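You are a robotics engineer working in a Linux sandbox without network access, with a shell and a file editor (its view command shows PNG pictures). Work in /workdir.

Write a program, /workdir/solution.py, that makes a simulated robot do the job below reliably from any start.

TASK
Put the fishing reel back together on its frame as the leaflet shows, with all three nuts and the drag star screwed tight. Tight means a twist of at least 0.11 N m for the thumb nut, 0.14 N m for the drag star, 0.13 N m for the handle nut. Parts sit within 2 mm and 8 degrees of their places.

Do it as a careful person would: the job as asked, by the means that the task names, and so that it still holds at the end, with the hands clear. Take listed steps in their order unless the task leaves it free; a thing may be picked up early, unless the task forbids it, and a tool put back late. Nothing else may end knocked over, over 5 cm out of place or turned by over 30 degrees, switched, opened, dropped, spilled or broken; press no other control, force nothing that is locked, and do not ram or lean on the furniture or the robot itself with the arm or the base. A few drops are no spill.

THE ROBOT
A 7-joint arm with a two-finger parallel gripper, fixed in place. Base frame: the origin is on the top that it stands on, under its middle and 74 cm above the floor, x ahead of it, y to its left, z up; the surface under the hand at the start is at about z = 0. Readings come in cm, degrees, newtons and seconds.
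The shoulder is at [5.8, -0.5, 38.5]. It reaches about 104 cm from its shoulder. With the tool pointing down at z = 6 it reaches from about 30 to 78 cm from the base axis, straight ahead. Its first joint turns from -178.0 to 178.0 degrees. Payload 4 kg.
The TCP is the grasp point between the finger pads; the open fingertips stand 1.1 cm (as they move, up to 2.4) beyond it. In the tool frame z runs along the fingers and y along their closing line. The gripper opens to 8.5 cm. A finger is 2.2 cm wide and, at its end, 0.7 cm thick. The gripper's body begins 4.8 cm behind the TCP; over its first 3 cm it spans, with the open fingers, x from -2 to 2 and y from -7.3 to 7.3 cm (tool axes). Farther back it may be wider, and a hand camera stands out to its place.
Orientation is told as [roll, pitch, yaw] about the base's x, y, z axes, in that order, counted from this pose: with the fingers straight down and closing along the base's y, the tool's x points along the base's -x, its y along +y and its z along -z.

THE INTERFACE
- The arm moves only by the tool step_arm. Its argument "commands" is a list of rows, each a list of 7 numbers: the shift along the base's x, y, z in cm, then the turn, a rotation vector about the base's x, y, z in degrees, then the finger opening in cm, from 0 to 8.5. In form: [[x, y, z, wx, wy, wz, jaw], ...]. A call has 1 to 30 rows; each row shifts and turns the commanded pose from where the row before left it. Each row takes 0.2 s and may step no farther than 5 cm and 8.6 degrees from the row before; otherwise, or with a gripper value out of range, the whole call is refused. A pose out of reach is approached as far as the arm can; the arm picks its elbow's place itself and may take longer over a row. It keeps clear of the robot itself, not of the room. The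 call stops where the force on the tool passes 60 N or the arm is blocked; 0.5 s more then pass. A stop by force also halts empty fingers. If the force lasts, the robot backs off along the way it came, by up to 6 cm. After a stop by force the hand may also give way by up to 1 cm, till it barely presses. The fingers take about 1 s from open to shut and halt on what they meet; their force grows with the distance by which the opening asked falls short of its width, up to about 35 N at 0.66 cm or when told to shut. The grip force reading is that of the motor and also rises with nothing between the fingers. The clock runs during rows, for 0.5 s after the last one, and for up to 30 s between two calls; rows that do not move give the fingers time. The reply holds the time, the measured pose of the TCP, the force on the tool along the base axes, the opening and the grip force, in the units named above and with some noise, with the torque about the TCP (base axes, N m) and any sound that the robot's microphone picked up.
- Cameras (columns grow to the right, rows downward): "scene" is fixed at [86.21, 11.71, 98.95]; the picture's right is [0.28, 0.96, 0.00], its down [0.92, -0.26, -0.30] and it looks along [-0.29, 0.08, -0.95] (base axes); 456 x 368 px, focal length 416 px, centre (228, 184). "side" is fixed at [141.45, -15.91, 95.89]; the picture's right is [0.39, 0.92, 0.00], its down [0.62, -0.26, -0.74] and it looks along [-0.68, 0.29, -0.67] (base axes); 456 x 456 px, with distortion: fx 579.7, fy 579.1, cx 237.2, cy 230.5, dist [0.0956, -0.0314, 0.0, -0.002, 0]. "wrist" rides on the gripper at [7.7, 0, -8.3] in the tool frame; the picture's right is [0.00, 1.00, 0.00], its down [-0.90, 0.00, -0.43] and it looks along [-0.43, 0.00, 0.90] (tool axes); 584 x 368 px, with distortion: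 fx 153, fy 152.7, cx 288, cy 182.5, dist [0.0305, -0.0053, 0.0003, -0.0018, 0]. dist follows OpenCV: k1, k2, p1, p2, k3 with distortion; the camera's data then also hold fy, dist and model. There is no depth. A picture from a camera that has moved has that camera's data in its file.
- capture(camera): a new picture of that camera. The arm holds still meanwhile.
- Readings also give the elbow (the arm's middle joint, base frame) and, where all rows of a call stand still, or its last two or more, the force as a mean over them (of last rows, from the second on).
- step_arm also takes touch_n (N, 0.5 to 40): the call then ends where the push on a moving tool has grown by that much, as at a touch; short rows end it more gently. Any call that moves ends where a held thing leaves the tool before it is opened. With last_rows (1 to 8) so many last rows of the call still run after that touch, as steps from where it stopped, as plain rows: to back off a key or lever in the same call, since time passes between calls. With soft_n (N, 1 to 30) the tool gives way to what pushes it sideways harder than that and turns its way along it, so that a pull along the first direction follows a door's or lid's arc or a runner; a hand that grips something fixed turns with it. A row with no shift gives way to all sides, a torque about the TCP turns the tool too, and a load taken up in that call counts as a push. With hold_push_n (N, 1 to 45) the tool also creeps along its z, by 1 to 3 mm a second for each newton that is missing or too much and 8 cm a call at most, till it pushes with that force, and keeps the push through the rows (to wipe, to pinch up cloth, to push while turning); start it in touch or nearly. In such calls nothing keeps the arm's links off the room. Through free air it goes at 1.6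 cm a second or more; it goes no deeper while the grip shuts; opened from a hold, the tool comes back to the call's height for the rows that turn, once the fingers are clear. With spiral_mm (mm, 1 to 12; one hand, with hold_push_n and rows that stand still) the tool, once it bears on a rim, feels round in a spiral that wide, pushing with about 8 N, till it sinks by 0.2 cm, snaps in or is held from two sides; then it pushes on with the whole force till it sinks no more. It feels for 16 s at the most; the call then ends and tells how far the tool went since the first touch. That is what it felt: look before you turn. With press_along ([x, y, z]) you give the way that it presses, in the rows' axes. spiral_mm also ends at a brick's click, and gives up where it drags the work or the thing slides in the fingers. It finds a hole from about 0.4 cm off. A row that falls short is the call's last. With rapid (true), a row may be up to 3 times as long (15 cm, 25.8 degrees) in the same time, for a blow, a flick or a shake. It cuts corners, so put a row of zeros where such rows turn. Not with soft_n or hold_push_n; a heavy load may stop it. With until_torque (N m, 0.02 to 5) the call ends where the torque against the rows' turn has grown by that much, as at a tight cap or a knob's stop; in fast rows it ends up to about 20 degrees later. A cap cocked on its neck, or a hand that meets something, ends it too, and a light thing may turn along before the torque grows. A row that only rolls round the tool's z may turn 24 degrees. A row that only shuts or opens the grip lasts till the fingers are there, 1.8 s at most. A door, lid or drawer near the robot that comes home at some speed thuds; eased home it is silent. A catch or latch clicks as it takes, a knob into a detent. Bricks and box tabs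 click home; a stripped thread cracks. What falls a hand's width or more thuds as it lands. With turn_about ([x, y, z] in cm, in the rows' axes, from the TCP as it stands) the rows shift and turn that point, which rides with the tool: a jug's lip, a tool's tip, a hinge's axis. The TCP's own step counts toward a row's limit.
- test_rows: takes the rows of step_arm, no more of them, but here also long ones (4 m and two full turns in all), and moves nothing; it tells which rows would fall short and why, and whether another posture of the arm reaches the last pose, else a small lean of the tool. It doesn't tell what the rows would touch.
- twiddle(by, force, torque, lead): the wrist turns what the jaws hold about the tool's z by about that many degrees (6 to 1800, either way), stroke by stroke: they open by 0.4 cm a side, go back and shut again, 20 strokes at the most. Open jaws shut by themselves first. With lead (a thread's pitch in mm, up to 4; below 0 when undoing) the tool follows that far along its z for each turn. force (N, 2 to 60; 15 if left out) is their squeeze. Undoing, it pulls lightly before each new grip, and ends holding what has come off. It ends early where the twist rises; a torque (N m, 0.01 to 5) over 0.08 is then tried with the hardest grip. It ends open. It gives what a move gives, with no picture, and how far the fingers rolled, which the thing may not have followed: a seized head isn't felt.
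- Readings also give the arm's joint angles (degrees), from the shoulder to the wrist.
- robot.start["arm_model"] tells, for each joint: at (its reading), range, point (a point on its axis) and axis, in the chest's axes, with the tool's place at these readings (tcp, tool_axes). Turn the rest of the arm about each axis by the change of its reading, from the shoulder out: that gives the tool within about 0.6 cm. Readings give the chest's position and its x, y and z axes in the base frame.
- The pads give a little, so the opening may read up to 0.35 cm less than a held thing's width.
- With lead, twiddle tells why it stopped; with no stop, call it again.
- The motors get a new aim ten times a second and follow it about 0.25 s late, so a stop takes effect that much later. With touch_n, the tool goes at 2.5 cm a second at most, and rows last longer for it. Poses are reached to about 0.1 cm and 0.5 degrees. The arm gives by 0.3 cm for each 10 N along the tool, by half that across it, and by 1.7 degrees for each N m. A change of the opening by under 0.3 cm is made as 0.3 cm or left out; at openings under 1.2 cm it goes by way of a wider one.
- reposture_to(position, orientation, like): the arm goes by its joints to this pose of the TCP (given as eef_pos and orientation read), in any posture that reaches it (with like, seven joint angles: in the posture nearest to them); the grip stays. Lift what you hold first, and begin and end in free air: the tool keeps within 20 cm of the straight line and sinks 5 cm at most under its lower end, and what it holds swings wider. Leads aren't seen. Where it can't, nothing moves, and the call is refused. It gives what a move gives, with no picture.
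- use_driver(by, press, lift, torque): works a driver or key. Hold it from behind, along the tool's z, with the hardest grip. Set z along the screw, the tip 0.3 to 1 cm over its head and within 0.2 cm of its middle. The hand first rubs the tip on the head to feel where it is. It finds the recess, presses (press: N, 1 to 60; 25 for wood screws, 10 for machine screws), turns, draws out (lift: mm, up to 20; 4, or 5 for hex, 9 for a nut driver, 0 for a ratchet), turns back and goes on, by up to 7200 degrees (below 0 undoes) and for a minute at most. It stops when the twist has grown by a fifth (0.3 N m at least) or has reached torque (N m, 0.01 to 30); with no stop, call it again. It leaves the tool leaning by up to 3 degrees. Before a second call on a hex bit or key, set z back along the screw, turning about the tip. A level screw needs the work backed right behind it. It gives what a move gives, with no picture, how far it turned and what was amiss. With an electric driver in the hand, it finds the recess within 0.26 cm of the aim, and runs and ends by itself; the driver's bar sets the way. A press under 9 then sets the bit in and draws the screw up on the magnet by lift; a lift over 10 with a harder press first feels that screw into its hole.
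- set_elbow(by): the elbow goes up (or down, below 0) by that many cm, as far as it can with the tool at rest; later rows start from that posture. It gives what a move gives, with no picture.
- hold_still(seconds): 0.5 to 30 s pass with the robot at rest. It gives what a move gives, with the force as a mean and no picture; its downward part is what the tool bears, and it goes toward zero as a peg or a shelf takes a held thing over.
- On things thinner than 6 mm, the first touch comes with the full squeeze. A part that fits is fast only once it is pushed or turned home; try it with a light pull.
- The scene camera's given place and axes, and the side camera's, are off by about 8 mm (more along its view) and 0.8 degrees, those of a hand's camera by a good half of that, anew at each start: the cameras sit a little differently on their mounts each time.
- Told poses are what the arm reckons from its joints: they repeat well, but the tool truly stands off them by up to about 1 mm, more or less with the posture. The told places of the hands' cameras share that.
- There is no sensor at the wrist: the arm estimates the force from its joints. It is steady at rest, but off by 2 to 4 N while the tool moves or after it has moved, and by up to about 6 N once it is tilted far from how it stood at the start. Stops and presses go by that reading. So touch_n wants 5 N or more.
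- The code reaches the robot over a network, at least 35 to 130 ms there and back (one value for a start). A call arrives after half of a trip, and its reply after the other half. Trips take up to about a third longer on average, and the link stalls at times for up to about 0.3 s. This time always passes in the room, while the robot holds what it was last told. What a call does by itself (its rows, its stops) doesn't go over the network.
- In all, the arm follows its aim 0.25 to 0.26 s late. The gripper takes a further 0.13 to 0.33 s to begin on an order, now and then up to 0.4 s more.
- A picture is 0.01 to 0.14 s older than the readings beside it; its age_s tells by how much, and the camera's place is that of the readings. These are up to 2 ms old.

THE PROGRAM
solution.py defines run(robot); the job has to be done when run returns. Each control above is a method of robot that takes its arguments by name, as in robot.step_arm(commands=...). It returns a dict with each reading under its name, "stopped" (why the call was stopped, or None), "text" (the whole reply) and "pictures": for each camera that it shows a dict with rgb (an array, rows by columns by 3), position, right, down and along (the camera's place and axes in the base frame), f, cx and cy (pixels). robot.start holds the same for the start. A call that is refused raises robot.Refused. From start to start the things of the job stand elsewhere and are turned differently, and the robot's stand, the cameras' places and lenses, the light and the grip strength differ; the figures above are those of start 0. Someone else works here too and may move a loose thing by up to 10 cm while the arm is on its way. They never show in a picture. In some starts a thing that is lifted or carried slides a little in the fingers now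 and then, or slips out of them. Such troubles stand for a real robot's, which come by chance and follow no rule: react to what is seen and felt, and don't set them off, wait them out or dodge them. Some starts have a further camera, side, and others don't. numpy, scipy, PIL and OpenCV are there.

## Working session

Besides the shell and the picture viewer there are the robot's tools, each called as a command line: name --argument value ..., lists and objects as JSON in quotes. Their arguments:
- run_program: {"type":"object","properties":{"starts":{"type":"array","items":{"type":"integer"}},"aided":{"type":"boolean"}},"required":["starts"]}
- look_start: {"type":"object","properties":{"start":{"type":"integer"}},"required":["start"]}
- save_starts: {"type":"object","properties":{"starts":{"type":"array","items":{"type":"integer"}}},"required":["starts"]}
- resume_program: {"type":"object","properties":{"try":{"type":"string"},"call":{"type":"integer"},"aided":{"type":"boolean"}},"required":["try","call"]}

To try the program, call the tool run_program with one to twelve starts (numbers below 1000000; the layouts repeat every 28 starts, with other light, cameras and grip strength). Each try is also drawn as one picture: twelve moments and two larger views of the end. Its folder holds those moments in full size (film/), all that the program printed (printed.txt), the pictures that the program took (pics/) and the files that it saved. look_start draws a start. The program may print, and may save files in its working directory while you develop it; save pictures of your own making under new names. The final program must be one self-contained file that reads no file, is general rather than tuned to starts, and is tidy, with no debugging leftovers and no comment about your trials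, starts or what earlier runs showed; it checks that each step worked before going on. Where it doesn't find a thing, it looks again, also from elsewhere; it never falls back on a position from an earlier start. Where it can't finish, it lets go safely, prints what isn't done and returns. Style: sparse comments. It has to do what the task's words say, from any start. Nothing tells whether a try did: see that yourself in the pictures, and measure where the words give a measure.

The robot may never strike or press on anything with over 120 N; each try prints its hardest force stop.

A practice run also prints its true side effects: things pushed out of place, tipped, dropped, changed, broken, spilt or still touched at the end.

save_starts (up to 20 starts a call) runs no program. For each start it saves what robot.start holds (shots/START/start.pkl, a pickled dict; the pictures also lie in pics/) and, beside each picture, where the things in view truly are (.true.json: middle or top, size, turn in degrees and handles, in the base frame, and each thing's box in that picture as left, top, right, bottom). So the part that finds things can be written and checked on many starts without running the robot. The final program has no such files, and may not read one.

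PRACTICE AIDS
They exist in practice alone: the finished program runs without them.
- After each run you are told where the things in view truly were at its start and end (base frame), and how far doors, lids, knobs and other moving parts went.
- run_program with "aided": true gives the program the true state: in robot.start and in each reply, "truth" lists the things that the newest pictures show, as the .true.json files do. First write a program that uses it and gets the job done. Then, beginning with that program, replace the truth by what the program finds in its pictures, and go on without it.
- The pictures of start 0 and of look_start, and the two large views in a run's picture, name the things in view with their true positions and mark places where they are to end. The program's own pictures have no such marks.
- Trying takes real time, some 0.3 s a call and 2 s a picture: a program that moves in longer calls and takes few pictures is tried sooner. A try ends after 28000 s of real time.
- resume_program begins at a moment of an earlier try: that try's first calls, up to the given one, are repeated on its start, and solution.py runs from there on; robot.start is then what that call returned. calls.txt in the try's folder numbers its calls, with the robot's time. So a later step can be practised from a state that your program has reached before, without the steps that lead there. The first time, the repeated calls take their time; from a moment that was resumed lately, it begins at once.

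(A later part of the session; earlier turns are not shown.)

```bash
cd /workdir; cat src/a_base.py src/b_parts.py
```

```text
"""Reassembles the fishing reel. Lengths are in cm and angles in degrees; poses are 4x4 matrices."""
import itertools
import re
from contextlib import suppress
from copy import copy
from dataclasses import dataclass, replace

import cv2
import numpy as np
from scipy.ndimage import gaussian_filter
from scipy.optimize import least_squares
from scipy.spatial import KDTree
from scipy.spatial.transform import Rotation

UP = np.array([0., 0., 1.])
TOOL_DOWN = np.diag([-1., 1., -1.])


class Trouble(Exception):
    """A step did not work out, and may be tried again."""


class Slip(Trouble):
    """What the hand held has left it, at the place that is given."""


class Impasse(Exception):
    """The job cannot be finished."""


# ---------------------------------------------------------------- geometry

def spin(vector):
    return cv2.Rodrigues(np.radians(np.asarray(vector, float)))[0]


def spin_of(axes):
    return Rotation.from_matrix(axes).as_rotvec(degrees=True)


def rz(angle):
    return spin([0, 0, angle])


def ry(angle):
    return spin([0, angle, 0])


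def wrap(angle, period=360):
    return (angle + period / 2) % period - period / 2


def turn_between(a, b):
    return np.linalg.norm(spin_of(a[:3, :3] @ b[:3, :3].T))


def heading(vector):
    return np.degrees(np.arctan2(vector[1], vector[0]))


def pose(place=(0, 0, 0), axes=np.eye(3)):
    result = np.eye(4)
    result[:3, :3], result[:3, 3] = axes, place
    return result


def flat(x, y, yaw=0., z=0.):
    return pose((x, y, z), rz(yaw))


def shifted(where, by):
    return pose(by) @ where


def raised(where, by):
    return shifted(where, by * UP)


def apply(where, points):
    return np.asarray(points, float) @ where[:3, :3].T + where[:3, 3]


def inverse(where):
    return pose(-where[:3, 3] @ where[:3, :3], where[:3, :3].T)


def apart(a, b):
    return np.linalg.norm(a[:2, 3] - b[:2, 3])


def distance(a, b):
    return np.linalg.norm(a[:3, 3] - b[:3, 3])


def upright(where):
    return where[2, 2] > .998


def lean_of(where):
    return np.degrees(np.arccos(np.clip(where[2, 2], -1, 1)))


def slant(tool):
    """How far the fingers are from pointing straight down."""
    return 180 - lean_of(tool)


def pointing(side, tilt=0.):
    """Tool axes with the camera toward the heading side and the fingers swung that way by tilt."""
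    return rz(side + 180) @ ry(tilt) @ TOOL_DOWN


def bounds(points):
    return np.array([points.min(0), points.max(0)])


def circle(radius, x=0., y=0., corners=24):
    angles = np.linspace(0, 2 * np.pi, corners, endpoint=False)
    return np.c_[x + radius * np.cos(angles), y + radius * np.sin(angles)]


def rectangle(length, width, x=0., y=0.):
    return np.array([[1, 1], [-1, 1], [-1, -1], [1, -1]]) * [length / 2, width / 2] + [x, y]


def hull(*outlines):
    return cv2.convexHull(np.vstack(outlines).astype('f4'))[:, 0].astype(float)


def level(outline, z):
    return np.c_[outline, np.full(len(outline), z)]

# ---------------------------------------------------------------- the things

# Colours are given as multiples of the table's colour.
TABLE = (1., 1., 1.)
PALE = (1.6, 1.3, 1.19)
STEEL = (1.33, 1.07, .94)
CHROME = (.95, .79, .69)
DARK = (.53, .43, .39)
BLACK = (.38, .32, .3)
HOLE = (.33, .29, .26)
BRASS = (1.5, .97, .42)
WOOD = (1.45, .92, .53)
RED = (1.1, .39, .35)
ORANGE = (1.9, .82, .42)
LINE = (1.25, 1.1, .33)
PAPER = (1.75, 1.4, 1.17)
METALS = STEEL, CHROME, BRASS


@dataclass
class Solid:
    """A convex prism; a hole is a solid of which only the ends show."""
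    outline: np.ndarray
    bottom: float
    top: float
    colour: tuple
    hole: bool = False

    @property
    def ends(self):
        return np.vstack([level(self.outline, self.bottom), level(self.outline, self.top)])


def rod(radius, bottom, top, colour, x=0., y=0.):
    return Solid(circle(radius, x, y), bottom, top, colour)


def bore(radius, bottom, top, x=0., y=0.):
    return Solid(circle(radius, x, y, 16), bottom, top, HOLE, True)


TILTS = 0, -8, 8, -16, 16, -24, 24, -30, 30, -38, 38, -45, 45, -52, 52, -60, 60, -75, 75, -90, 90


def fingertip(opening):
    """How far the fingertips stand beyond the TCP."""
    return np.sqrt(5.75 ** 2 - (opening / 2 - .55) ** 2) - 3.3


@dataclass
class Grip:
    """Where the fingertips go in the part's axes, the headings that the hand may have there, how far it may tilt,
    and whether it comes from the part's underside."""
    place: tuple
    width: float
    sides: tuple = range(0, 360, 15)
    steepest: float = 90.
    under: bool = False

    def holds(self):
        """Poses of the tool in the part's axes, each with its cost."""
        flip, shifts = spin((180 * self.under, 0, 0)), (0, -.35, .35, -.7, .7)[:5 if 1 < self.width < 4 else 3]
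        for side, tilt, shift in itertools.product(self.sides, TILTS, shifts):
            if abs(tilt) <= self.steepest:
                axes, ahead = flip @ pointing(side, tilt), rz(side)[:, 0]
                beyond = shift + np.sign(tilt) * np.interp(abs(tilt), (0, 33, 45, 90), (-1.1, 0, 0, .6))
                tcp = self.place + flip @ ahead * beyond + axes @ (1.1 * np.sign(tilt), 0, -fingertip(self.width))
                yield pose(tcp, axes), abs(tilt), bool(tilt) + 3 * abs(shift) + .8 * abs(self.place @ ahead)


class EndGrip(Grip):
    """A grip on the two ends of a part that lies on its side."""

    def holds(self):
        for side, half, shift in itertools.product(self.sides, (0, 180), (0, -.5, .5)):
            axes = rz(side) @ spin((90, 0, 0)) @ rz(half)
            yield pose(self.place + axes @ (shift, 0, .6 - fingertip(self.width)), axes), 0, 3 + 3 * abs(shift)


@dataclass(eq=False)
class Kind:
    """A shape with the height of the face that shows from above. The first grip is the one to fit it with;
    symmetry is the turn after which it looks the same, and leans are the other ways in which it may rest."""
    name: str
    solids: list
    face: float
    grips: tuple = ()
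    symmetry: int = 0
    leans: tuple = ()

    def __post_init__(self):
        self.cloud = np.vstack([surface_points(s) for s in self.solids if not s.hole])
        self.radius = np.hypot(self.cloud[:, 0], self.cloud[:, 1]).max()
        self.colours = list(dict.fromkeys(s.colour for s in self.solids))
        self.palette = np.array([TABLE] + [np.multiply(c, light) for c in self.colours for light in (1, .75)])
        self.ends = np.vstack([s.ends for s in self.solids])
        self.topples = heading((self.cloud[:, 2].mean(), self.solids[0].outline[:, 1].max()))

    def middle(self, standing):
        return np.r_[bounds(self.ends).mean(0)[:2], self.face if standing else self.cloud[:, 2].mean()]

    def centre(self, where):
        return apply(where, self.middle(False))

    def yaws(self, lean, step):
        return range(0, 360 if lean % 180 else self.symmetry or 1, step)

    def grounded(self, axes):
        """The pose with these axes in which it touches the ground and has its middle over the origin."""
        return pose(-np.r_[(axes @ self.middle(axes[2, 2] > .7))[:2], (self.ends @ axes[2]).min()], axes)

    def resting(self, lean):
        return self.grounded(spin((lean, 0, 0)))


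def surface_points(solid):
    closed = np.vstack([solid.outline, solid.outline[:1]])
    run = np.r_[0, np.cumsum(np.linalg.norm(np.diff(closed, axis=0), axis=1))]
    spacing = .5 if run[-1] < 60 else 1.2
    stations = np.linspace(0, run[-1], max(8, int(run[-1] / spacing)), endpoint=False)
    rim = np.c_[np.interp(stations, run, closed[:, 0]), np.interp(stations, run, closed[:, 1])]
    heights = np.linspace(solid.bottom, solid.top, 2 + int((solid.top - solid.bottom) / (3 * spacing)))
    inner = (rim[::2] + rim.mean(0)) / 2
    return np.vstack([level(rim, z) for z in heights] + [level(inner, solid.top)])


STUDS = [(-3.55, .62), (3.55, .62)]
SHAFT = (0., -2.7)
SCREWS = [(x, y, 2.05) for x in (-6.8, 6.8) for y in (-4.5, 4.5)]
EGG = hull(circle(4.4, corners=48), circle(2.45, *SHAFT, corners=32))
LOBES = [hull(circle(.85, *at * .4, corners=12), circle(.36, *at * 1.92, corners=12)) for at in circle(1, corners=6)]

FRAME = Kind('frame', [
    Solid(rectangle(16, 11.4), 0, 2, WOOD), *[rod(.42, 2, 2.05, STEEL, x, y) for x, y, _ in SCREWS],
    rod(4.5, 2, 2.6, CHROME), rod(4.05, 2.6, 2.61, RED), rod(1.15, 2.6, 3.2, BRASS), bore(.45, 2.6, 3.2),
    *[Solid(rectangle(1.7, 2, x), 2, 3.4, BLACK) for x in (-5.3, 5.3)],
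    *[rod(.42, 3.4, 3.5, STEEL, x) for x in (-5.43, 5.43)],
    Solid(rectangle(2.5, .5, 0, 3.75), 4.4, 6.6, STEEL), Solid(rectangle(6.5, .4, 0, 4.65), 4.8, 6.2, STEEL),
    *[rod(.3, 2.6, 8.4, CHROME, x, y) for x, y in [(-1.25, 3.5), (1.25, 3.5), (-2.1, -3.05), (2.1, -3.05)]],
    *[rod(.4, 2.6, 8.4, CHROME, *at) for at in STUDS], *[rod(.22, 8.4, 13, STEEL, *at) for at in STUDS]],
    2.2, symmetry=180)
SPOOL = Kind('line spool', [
    rod(.4, 0, .9, CHROME), rod(2.87, .9, 1.1, STEEL), rod(2.6, 1.1, 5.5, LINE), rod(2.87, 5.5, 5.7, STEEL),
    rod(.4, 5.7, 8.1, CHROME)], 5.7, [Grip((0, 0, 6.15), .78)], leans=(19, 90))
PLATE = Kind('bridge plate', [
    Solid(EGG, 0, .5, PALE), bore(.42, 0, .5), *[bore(.28, 0, .5, *at) for at in STUDS],
    rod(.4, .5, 4.7, CHROME, *SHAFT), rod(.3, 4.7, 7.3, CHROME, *SHAFT)], .5,
    [Grip((*SHAFT, 1.2), .8), EndGrip((0, 3.4, .25), .5, (-15, 0, 15))], 360, (108,))
PINION = Kind('pinion', [rod(.8, 0, 1.4, BRASS), bore(.42, 0, 1.4)], 1.4,
              [Grip((0, 0, .1), 1.52), EndGrip((0, 0, .7), 1.4)], leans=(90,))
GEAR = Kind('main gear', [rod(1.8, 0, 1, BRASS), bore(.42, 0, 1)], 1., [Grip((0, 0, .1), 3.45)], leans=(90,))
WASHER = Kind('drag washer', [rod(1.4, 0, .3, DARK), bore(.42, 0, .3)], .3, [Grip((0, 0, -.25), 2.8)])
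SLEEVE = Kind('drag sleeve', [rod(1.4, 0, .3, CHROME), rod(.65, .3, 2.8, STEEL), bore(.42, 0, 2.8)],
              .3, [Grip((0, 0, .7), 1.29), EndGrip((0, 0, 1.4), 2.8)], leans=(107,))
COVER = Kind('side cover', [
    Solid(EGG, 0, 2.3, RED), bore(.75, 0, 2.3, *SHAFT), *[bore(.28, 0, 2.3, *at) for at in STUDS],
    rod(.93, 2.3, 3.6, STEEL)], 2.3, [Grip((0, 0, 2.55), 1.8)], 360)
THUMB_NUT = Kind('thumb nut', [rod(.45, 0, .4, STEEL), rod(.9, .4, 1.5, STEEL), bore(.24, 0, 1.5)], 1.5,
                 [Grip((0, 0, .1), 1.74), Grip((0, 0, 1.45), 1.74, under=True), EndGrip((0, 0, .75), 1.5)],
                 leans=(48, 90, 180))
STAR = Kind('drag star', [rod(1.3, 0, .8, DARK), *[Solid(lobe, 0, .8, DARK) for lobe in LOBES], bore(.38, 0, .8)], .8,
            [Grip((0, 0, .05), 4.18, range(0, 360, 60), 0), Grip((0, 0, .05), 4.5, range(30, 360, 60)),
             Grip((0, 0, .75), 4.5, range(30, 360, 60), under=True)], 60, (90,))
STAR_OVERTURNED = pose((0, 0, STAR.face), spin((180, 0, 0)))
HANDLE = Kind('paddle handle', [
    Solid(hull(circle(.88, -4.75), circle(.88, 4.75)), 0, .45, STEEL), bore(.33, 0, .45),
    *[rod(.9, .45, 3, BLACK, x) for x in (-4.75, 4.75)]], .8,
    [Grip((0, 0, 0), 1.78, (0, 180)), Grip((-4.75, 0, .7), 1.8), Grip((4.75, 0, .7), 1.8)], 180, (90,))
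HANDLE_NUT = Kind('handle nut', [rod(1.03, 0, 1.48, ORANGE), rod(.55, 1.48, 1.8, ORANGE), bore(.3, 0, 1)], 1.48,
                  [Grip((0, 0, .1), 2.07), Grip((0, 0, 1.45), 2.07, under=True), EndGrip((0, 0, .9), 1.8)],
                  leans=(90, 140, 180))
BLOCK = Kind('spool block', [Solid(rectangle(7, 7), 0, 1.4, WOOD), bore(.5, 0, 1.4)], 1.4, symmetry=90)
PEG = Kind('washer peg', [Solid(rectangle(4, 4), 0, .8, WOOD), rod(.8, .8, 1.5, WOOD), rod(.35, 1.5, 2.1, WOOD)],
           .8, symmetry=90)
PEGGED = Kind('washer on its peg', PEG.solids + [rod(1.4, 1.5, 1.8, DARK)], .8, symmetry=90)
BLOCKED = Kind('spool in its block', BLOCK.solids[:1] + [replace(s, bottom=s.bottom + .5, top=s.top + .5)
                                                         for s in SPOOL.solids[1:]], 6.2, symmetry=90)
STACKS = {PEGGED: {PEG: 0, WASHER: 1.5}, BLOCKED: {BLOCK: 0, SPOOL: .5}}
SCREW = Kind('screw head', [rod(.42, -.05, 0, STEEL)], 0.)
BUSHING = Kind('bushing', [rod(1.15, -.6, 0, BRASS), bore(.45, -.6, 0)], 0.)
MARKS = [(SCREW, at) for at in SCREWS] + [(SCREW, (x, 0, 3.5)) for x in (-5.43, 5.43)] + [(BUSHING, (0, 0, 3.2))]


def sheet_points(across, up):
    """Points of the leaflet's sloping sheet, in its own axes."""
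    across, up = np.broadcast_arrays(across, up)
    return np.stack([across, up * .47 - 9.65, up * .883], -1).reshape(-1, 3)


LEAFLET = Kind('leaflet', [Solid(rectangle(42, 19.3 - .73 * z, 0, .165 * z), z, z + 1.5, PAPER)
                           for z in np.arange(0, 26, 1.5)], 26.5)


@dataclass
class Seat:
    """A part's place in the frame's axes, the heights of its foot where it first meets a rod and where it
    comes to rest unturned, and for a nut the twist that is tight in N m and the pitch in mm."""
    kind: Kind
    place: tuple
    entry: float
    rest: float = None
    tight: float = 0.
    lead: float = 0.

    def __post_init__(self):
        self.rest = self.rest or self.place[2]


SEATS = [
    Seat(SPOOL, (0, 0, 2.5), 13), Seat(PLATE, (0, 0, 8.4), 13), Seat(PINION, (0, 0, 8.9), 13),
    Seat(GEAR, (*SHAFT, 8.9), 15.7), Seat(WASHER, (*SHAFT, 9.9), 15.7), Seat(SLEEVE, (*SHAFT, 10.2), 15.7),
    Seat(COVER, (0, 0, 8.9), 15.7), *[Seat(THUMB_NUT, (*stud, 11.3), 13, 11.8, .11, .8) for stud in STUDS],
    Seat(STAR, (*SHAFT, 13), 15.7, 13.4, .14, 1.25), Seat(HANDLE, (*SHAFT, 13.9), 15.7),
    Seat(HANDLE_NUT, (*SHAFT, 14.4), 15.7, 15, .13, 1)]
```

```bash
cd /workdir; cat src/c_arm.py src/d_view.py
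```

```text
# ---------------------------------------------------------------- the arm

CAMERA = np.array([7.7, 0., -8.3])
TOUCH = 8.
HIGHEST_SWING = 78      # beyond this turn of the first joint the upper arm nears the stand's pole
STAND = Kind('stand', [Solid(rectangle(21, 34.5, 1.5, 4.75), 7, 10, DARK), rod(11, 0, 7, DARK),
                       rod(4.8, 10, 30, DARK, 6), rod(3.2, 10, 70, DARK, -5.5, 17.5)], 10.)
STAND.cloud = np.vstack([STAND.cloud, *itertools.product(np.arange(-3, 12, 1.5), np.arange(-12, 22, 1.5), (7, 10))])


def hand_boxes(opening):
    """The hand as boxes in tool axes, each a low and a high corner; the two pads come first."""
    tip, half = fingertip(opening), opening / 2
    pad = np.array([(-1.1, half, tip - 3.75), (1.1, half + .75, tip)])
    link = np.array([(-1.8, half + .1, tip - 7.2), (1.8, half + 3.2, tip - 3.7)])
    return np.array([
        pad, np.sort(pad * [1, -1, 1], 0), link, np.sort(link * [1, -1, 1], 0),
        [(-2, -7.3, -9), (2, 7.3, -4.8)], [(-4.4, -4.4, -31), (4.4, 4.4, -7.8)],
        [(-6.2, -2.2, -12), (10, 2.2, -7.4)], [(0, -4.8, -17), (8.5, 4.8, -12)]])


def corners(box):
    return np.array(list(itertools.product(*np.transpose(box))))


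def segment_gap(points, a, b):
    share = np.clip((points - a) @ (b - a) / np.dot(b - a, b - a), 0, 1)
    return np.linalg.norm(points - a - share[:, None] * (b - a), axis=1).min()


@dataclass
class Load:
    """What the hand holds: its pose in the tool's axes as reckoned and as first seen, its box, its width,
    and how far it could slide down without leaving the fingers."""
    held: np.ndarray
    seen: np.ndarray
    box: np.ndarray
    width: float
    slack: float


def box_gap(boxes, where, points):
    local = (points - where[:3, 3]) @ where[:3, :3]
    local = local[(abs(local[:, :2]) < 16).all(1) & (local[:, 2] < 16), None]
    outside = np.maximum(boxes[:, 0] - local, local - boxes[:, 1])
    return (np.linalg.norm(np.maximum(outside, 0), axis=2) + np.minimum(outside.max(2), 0)).min(initial=9.)


def lowest(boxes, where):
    return where[2, 3] + np.minimum(boxes[:, 0] * where[2, :3], boxes[:, 1] * where[2, :3]).sum(1).min()


class Arm:
    def __init__(self, robot):
        self.robot = robot
        model = robot.start['arm_model']
        points = np.array(model['point']) + robot.start['chest position']
        tcp = np.array(model['tcp']) + robot.start['chest position']
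        self.shoulder = np.r_[points[0, :2], points[1, 2]]
        self.links = np.linalg.norm(np.diff([points[1], points[3], points[5], tcp], axis=0), axis=1)
        self.limits = np.array(model['range'], float) + [4, -4]
        self.obstacles = STAND.cloud
        self.floor = 0.
        self.load = None
        self.note(robot.start)
        self.aim, self.jaw = self.tool, min(self.width, 8.5)

    def note(self, reply):
        self.reply = reply
        axes = Rotation.from_euler('xyz', reply['orientation'], degrees=True).as_matrix() @ TOOL_DOWN
        self.tool = pose(reply['eef_pos'], axes)
        self.joints = np.array(reply['joint angles'], float)
        self.width = reply['gripper_width']
        if self.load and (abs(self.width - self.load.width) > .6 or 'left the tool' in (reply['stopped'] or '')):
            self.load, self.aim = None, self.tool
            raise Slip(self.tool[:3, 3])
        return reply

    def bearing(self, place):
        return heading(place[:2] - self.shoulder[:2])

    def reach(self, place):
        return np.linalg.norm(place[:2] - self.shoulder[:2])

    def skeleton(self, joints):
        """The elbow, the wrist and the tool's pose at these joint angles."""
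        upper = rz(joints[0]) @ ry(joints[1])
        fore = upper @ rz(-joints[2]) @ ry(joints[3])
        axes = fore @ rz(-joints[4]) @ ry(joints[5]) @ rz(180 - joints[6])
        elbow = self.shoulder + self.links[0] * upper[:, 2]
        wrist = elbow + self.links[1] * fore[:, 2]
        return elbow, wrist, pose(wrist + self.links[2] * axes[:, 2], axes)

    def solve(self, goal, strict=True):
        """Joint angles for a tool pose, the elbow as high as the pole allows; None if out of reach."""
        upper_arm, forearm, hand = self.links
        span = goal[:3, 3] - hand * goal[:3, 2] - self.shoulder
        length = np.linalg.norm(span)
        if not 26 < length < upper_arm + forearm - .7:
            return None
        along = span / length
        above = UP - along[2] * along
        above /= np.linalg.norm(above)
        lean = np.arccos((upper_arm ** 2 + length ** 2 - forearm ** 2) / (2 * upper_arm * length))
        for swivel in range(0, 75, 4):
            arm = np.cos(lean) * along + np.sin(lean) * spin(along * swivel) @ above
            first = heading(span) + wrap(heading(arm) - heading(span), 180)
            if first <= HIGHEST_SWING:
                break
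        second = np.degrees(np.arctan2(arm @ rz(first)[:, 0], arm[2]))
        upper = rz(first) @ ry(second)
        fore = (span - upper_arm * arm) @ upper / forearm
        third, fourth = -heading(fore), np.degrees(np.arccos(np.clip(fore[2], -1, 1)))
        rest = (upper @ rz(-third) @ ry(fourth)).T @ goal[:3, :3]
        fifth = -wrap(heading(rest[:, 2]), 180)
        rest = rz(fifth) @ rest
        sixth = np.degrees(np.arctan2(rest[0, 2], rest[2, 2]))
        seventh = wrap(180 - heading((ry(-sixth) @ rest)[:, 0]))
        joints = np.array([first, second, third, fourth, fifth, sixth, seventh])
        fits = (joints > self.limits[:, 0]).all() and (joints < self.limits[:, 1]).all()
        fits = fits and first <= HIGHEST_SWING and (abs(sixth) > 10 or abs(fifth) < 20)
        return joints if fits or not strict else None

    def clearance(self, tool, opening=None, load=None, obstacles=None, elbow=None, sag=False):
        """The least gap between the table or the obstacles and the hand, what it holds and the forearm."""
        boxes = hand_boxes(self.jaw if opening is None else opening)
        points = self.obstacles if obstacles is None else obstacles
        gaps = [box_gap(boxes, tool, points), lowest(boxes[2:], tool)]
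        if self.floor:
            gaps.append(lowest(boxes, tool) - self.floor)
        if load:
            for where in (tool @ load.held, raised(tool @ load.held, -sag * load.slack)):
                gaps += [box_gap(load.box[None], where, points), lowest(load.box[None], where)]
        if elbow is not None:
            wrist = tool[:3, 3] - self.links[2] * tool[:3, 2]
            gaps += [segment_gap(points, wrist, elbow) - 6, wrist[2] - 6]
        return min(gaps)

    def free(self, tool, margin, strict=True, **hand):
        joints = self.solve(tool, strict)
        return joints is not None and self.clearance(tool, elbow=self.skeleton(joints)[0], **hand) >= margin

    def rows(self, start, goal, pace):
        shift, turn = goal[:3, 3] - start[:3, 3], spin_of(goal[:3, :3] @ start[:3, :3].T)
        count = max(1, int(np.ceil(max(np.linalg.norm(shift) / pace, np.linalg.norm(turn) / 8))))
        return [[*map(float, np.r_[shift, turn] / count), float(self.jaw)] for _ in range(count)]

    def send(self, rows, goal, **options):
        """Runs the rows and tells whether they came to their end."""
        for first in range(0, len(rows), 30):
            if self.note(self.robot.step_arm(commands=rows[first:first + 30], **options))['stopped']:
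                self.aim = self.tool
                return False
        self.aim = goal
        return True

    def move(self, goal, pace=4., **options):
        if not self.send(self.rows(self.aim, goal, pace), goal, **options) and distance(self.tool, goal) > 1:
            raise Trouble('the arm was stopped on its way')

    def touch(self, goal, pace):
        """Moves toward the goal till the hand, or what it holds, meets something."""
        self.send(self.rows(self.aim, goal, pace), goal, touch_n=TOUCH)

    def approach(self, goal):
        """Feels its way to a pose and tells whether it got there; a stop may be a mere jolt of the force reading."""
        for _ in range(3):
            self.touch(goal, 1.)
            if distance(self.tool, goal) < .35:
                return True
        return False

    def settle(self, goal, pace=2.):
        """Moves to the goal and takes out what the readings still differ by."""
        self.move(goal, pace)
        for _ in range(3):
            rise = goal[2, 3] - self.tool[2, 3]
            there = apart(goal, self.tool) < .03 and abs(rise) < .06 and turn_between(goal, self.tool) < .35
            if there or np.linalg.norm(self.reply['force']) > 2 * TOUCH:
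                break
            self.aim = self.tool
            self.move(goal)

    def grip(self, opening):
        self.jaw = float(np.clip(opening, 0, 8.5))
        self.note(self.robot.step_arm(commands=[[0, 0, 0, 0, 0, 0, self.jaw]]))
        return self.width

    def feel_round(self, width):
        """Presses down and feels round for a hole."""
        self.note(self.robot.step_arm(commands=[[0, 0, 0, 0, 0, 0, self.jaw]] * 3, hold_push_n=10, spiral_mm=width,
                                      press_along=[0, 0, -1]))
        self.aim = self.tool

    def wiggle(self):
        """Circles and rocks the tool a little while it presses down."""
        phase = np.linspace(0, 4 * np.pi, 29)
        swell = np.minimum(1, np.minimum(phase, phase[::-1]) / 2.5)[:, None]
        waves = np.cos(phase[:, None] * (1, 1, 0, 1.5, 1.5, 1.5) - np.radians((0, 90, 0, 0, 90, 90)))
        steps = np.diff(swell * waves * (.25, .25, 0, 1.7, 1.7, 1.2), axis=0).tolist()
        self.note(self.robot.step_arm(commands=[step + [self.jaw] for step in steps], hold_push_n=7,
                                      press_along=[0, 0, -1]))
        self.aim = self.tool

    def twiddle(self, by, torque, lead):
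        """Turns a nut; tells how far the fingers rolled and the twist at which they stopped."""
        reply = self.note(self.robot.twiddle(by=by, torque=torque, lead=lead))
        self.aim, self.jaw, stop = self.tool, self.width, reply['stopped'] or ''
        slipping = re.search(r'about ([\d.]+) N m', stop)
        return float(reply['fingers rolled']), float(slipping[1]) if slipping else torque * ('torque asked' in stop)

    def sweep(self, start, end):
        count = int(abs(end - start).max() / 3) + 2
        return [self.skeleton(start + share * (end - start)) for share in np.linspace(0, 1, count)]

    def exits(self, tool, joints, hand):
        """Poses above or behind this one that it reaches unhindered in a straight line, with their joint angles."""
        found, margin = [(0, tool, joints)], min(self.clearance(tool, **hand) - .3, .5)
        ways = [UP] if slant(tool) < 8 else [UP, -tool[:3, 2], rz(heading(-tool[:3, 2])) @ (.97, 0, .24)]
        for way in ways:
            for length in range(1, 33):
                spot = shifted(tool, way * length)
                if not self.free(spot, margin, strict=False, **hand):
                    break
                if length % 3 == 0:
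                    found.append((length, spot, joints + wrap(self.solve(spot, False) - joints)))
        return [f for f in found if self.clearance(f[1], sag=True, **hand) >= 1.5]

    def route(self, goal, hand):
        """How far and where to go straight out, and the postures to swing through from there."""
        if (posture := self.solve(goal)) is None:
            raise Trouble('a pose is out of reach')
        ways = itertools.product(self.exits(self.aim, self.joints, hand), self.exits(goal, posture, hand))
        ways = sorted(ways, key=lambda pair: pair[0][0] + 2 * pair[1][0])
        for detour in (False, True):
            for (length, out, start), (_, into, end) in ways:
                legs = [(into, end)]
                if detour:
                    bearing = (self.bearing(out[:3, 3]) + self.bearing(into[:3, 3])) / 2
                    via = pose(self.shoulder + rz(bearing) @ (45, 0, 0), pointing(bearing))
                    legs.insert(0, (via, self.solve(via, strict=False)))
                postures = [start] + [joints for _, joints in legs]
                if all(self.clearance(tool, elbow=elbow, sag=True, **hand) >= 1.5
                       for a, b in zip(postures, postures[1:]) for elbow, _, tool in self.sweep(a, b)):
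                    return length, out, legs
        raise Trouble('no clear way for the arm')

    def reposture(self, goal, joints):
        angles = Rotation.from_matrix(goal[:3, :3] @ TOOL_DOWN).as_euler('xyz', degrees=True)
        self.note(self.robot.reposture_to(position=goal[:3, 3].tolist(), orientation=angles.tolist(),
                                          like=joints.tolist()))
        self.aim = self.tool if self.reply['stopped'] else goal
        if distance(self.tool, goal) > 1:
            self.move(raised(self.tool, 3), 1.)
            raise Trouble('the arm fell short of its goal')

    def swing(self, goal, joints, splits=3):
        """Goes by the joints to a posture, in legs so short that the arm takes no other way than this."""
        path = np.array([tool[:3, 3] for _, _, tool in self.sweep(self.joints, joints)])
        line = np.linspace(path[0], path[-1], len(path))
        if not splits or np.linalg.norm(path - line, axis=1).max() < 14 and line[:, 2].min() - path[:, 2].min() < 3.5:
            with suppress(self.robot.Refused):
                return self.reposture(goal, joints)
        if not splits:
            raise Trouble('the arm found no way to its goal')
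        middle = (self.joints + joints) / 2
        self.swing(self.skeleton(middle)[2], middle, splits - 1)
        self.swing(goal, joints, splits - 1)

    def travel(self, goal):
        """Goes through free air to a pose, round what is known to be in the way."""
        for _ in range(4):
            length, out, legs = self.route(goal, dict(opening=min(self.width, 8.5), load=self.load))
            if not length:
                break
            self.move(out)
        for spot, joints in legs:
            self.swing(spot, joints)
        if not np.allclose(goal, self.aim):
            self.move(goal, **dict(touch_n=TOUCH) if self.load else {})

# ---------------------------------------------------------------- pictures

SQUARE = np.ones((3, 3), 'u1')


def table_colour(rgb):
    r, g, b = (rgb[::2, ::2].reshape(-1, 3) + 1.).T
    blue = (b > 1.13 * r) & (g > 1.05 * r) & (b > .95 * g) & (b > 60)
    return np.median(np.c_[r, g, b][blue] if blue.sum() > 200 else np.c_[r, g, b], 0)


def shades(colour):
    """Lightness, warmth and greenness, all zero on the table."""
    r, g, b = np.moveaxis(np.log(np.maximum(colour, 0) + .03) - .03, -1, 0)
    return np.stack([(r + g + b) / 3, r - b, g - (r + b) / 2], -1)


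def likeness(shade, colour, spread):
    return np.exp(-.5 * (((shade - shades(np.array(colour))) / spread) ** 2).sum(-1)).astype('f4')


class View:
    """A picture with its camera; mount corrects the told place and turn, in the camera's own axes."""

    def __init__(self, picture, mount=np.zeros(6), lens=None, opening=8.5):
        self.colour = (picture['rgb'] / table_colour(picture['rgb'])).astype('f4')
        self.focal = np.array([picture['f'], picture.get('fy', picture['f'])])
        self.centre = np.array([picture['cx'], picture['cy']])
        self.lens = np.r_[picture.get('dist', ()), np.zeros(5)][:5]
        axes = Rotation.from_matrix(np.transpose([picture['right'], picture['down'], picture['along']]))
        self.told = pose(picture['position'], axes.as_matrix())
        self.tool, self.opening = None if lens is None else self.told @ inverse(lens), opening
        self.correct(mount)
        self.clear = self.unhidden()
        self.ground, self.heights = np.broadcast_to(np.float32(1), self.colour.shape), None

    def correct(self, mount):
        self.camera = self.told @ pose(mount[:3], spin(mount[3:]))
        self.place = self.camera[:3, 3]
        return self

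    def project(self, points):
        local = (np.asarray(points, float) - self.place) @ self.camera[:3, :3]
        x, y = np.moveaxis(np.clip(local[..., :2] / np.maximum(local[..., 2:], 1e-3), -9, 9), -1, 0)
        k1, k2, p1, p2, k3 = self.lens
        r2 = np.minimum(x * x + y * y, 6.)
        gain = 1 + r2 * (k1 + r2 * (k2 + r2 * k3))
        bent = [x * gain + 2 * p1 * x * y + p2 * (r2 + 2 * x * x), y * gain + p1 * (r2 + 2 * y * y) + 2 * p2 * x * y]
        return np.stack(bent, -1) * self.focal + self.centre

    def sample(self, image, points):
        pixels = self.project(points).astype('f4')
        return cv2.remap(image, pixels[..., 0], pixels[..., 1], cv2.INTER_LINEAR)

    def scale(self, point):
        """Pixels to a centimetre at that point."""
        return self.focal[0] / max((point - self.place) @ self.camera[:3, 2], 1.)

    def cover(self, mask, points, value=0):
        cv2.fillConvexPoly(mask, cv2.convexHull(self.project(points).round().astype('i4')), value)

    def unhidden(self, border=3):
        """One where the hand is not in the way."""
        mask = np.ones(self.colour.shape[:2], 'f4')
        if self.tool is not None:
            for box in hand_boxes(self.opening)[:5]:
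                self.cover(mask, apply(self.tool, corners(box)))
        return cv2.erode(mask, np.ones((2 * border + 1,) * 2, 'u1'))

    def against(self, things):
        """The same view, with these things drawn as its ground in the colours that the picture gives them."""
        layers, labels = [], {}
        for thing, solid in ((thing, solid) for thing in things for solid in thing.kind.solids):
            steps = np.linspace(solid.bottom, solid.top, 2 + int((solid.top - solid.bottom) / .6))
            rings = [apply(thing.pose, level(solid.outline, z)) for z in steps]
            label = labels.setdefault((thing.kind, solid.colour), 2 * len(labels) + 1)
            layers += [(np.vstack(pair), label) for pair in zip(rings, rings[1:]) if not solid.hole]
            layers.append((max(rings[0], rings[-1], key=lambda ring: ring[:, 2].mean()), label + 1))
        image = np.zeros((*self.clear.shape, 2), 'f4')
        for points, label in sorted(layers, key=lambda layer: round(layer[0][:, 2].mean(), 3)):
            self.cover(image, points, (label, points[:, 2].mean()))
        ground = np.ones_like(self.colour)
        for label in np.unique(image[..., 0][self.clear > 0])[1:]:
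            ground[image[..., 0] == label] = np.median(self.colour[image[..., 0] * self.clear == label], 0)
        view = copy(self)
        view.ground, view.heights = cv2.GaussianBlur(ground, (0, 0), 1), cv2.dilate(image[..., 1], SQUARE)
        return view

    def strangeness(self):
        """For each pixel, from zero to one, how unlike its ground it is."""
        shade, ground = shades(self.colour), shades(self.ground)
        excess = np.maximum(shade - cv2.dilate(ground, SQUARE), (cv2.erode(ground, SQUARE) - shade) * (.5, 1, 1))
        return 1 - np.exp(-.5 * ((np.maximum(excess, 0) / (.2, .12, .07)) ** 2).sum(-1))


def grid(middle, half, step, z):
    steps = np.arange(-round(half / step), round(half / step) + 1) * step
    x, y = np.meshgrid(middle[0] + steps, middle[1] + steps)
    return np.dstack([x, y, np.full_like(x, z)])


def spot_frame(view, middle, half):
    """The likeliest place of the frame, a red disc on a wooden board on the table, and its score."""
    places = grid(middle, half, .5, FRAME.face)
    shade = shades(view.sample(view.colour, places))
    wood, red = likeness(shade, WOOD, (.5, .25, .1)), likeness(shade, RED, (.5, .35, .2))
    table = likeness(shade, TABLE, (.55, .12, .06))
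    best = 0., None
    for yaw in range(0, 180, 6):
        x, y, _ = np.moveaxis(grid((0, 0), 11, .5, 0) @ rz(yaw), -1, 0)
        radius, beyond = np.hypot(x, y), np.maximum(abs(x) - 8, abs(y) - 5.7)
        zones = [(wood, (beyond < -.4) & (radius > 5)), (red, (radius < 3.8) & (radius > 1.3)),
                 (table, (beyond > .6) & (beyond < 2))]
        score = np.prod([cv2.filter2D(image, -1, (zone / zone.sum()).astype('f4')) for image, zone in zones], 0)
        if score.max() > best[0]:
            best = score.max(), flat(*places.reshape(-1, 3)[score.argmax(), :2], yaw)
    return best
```

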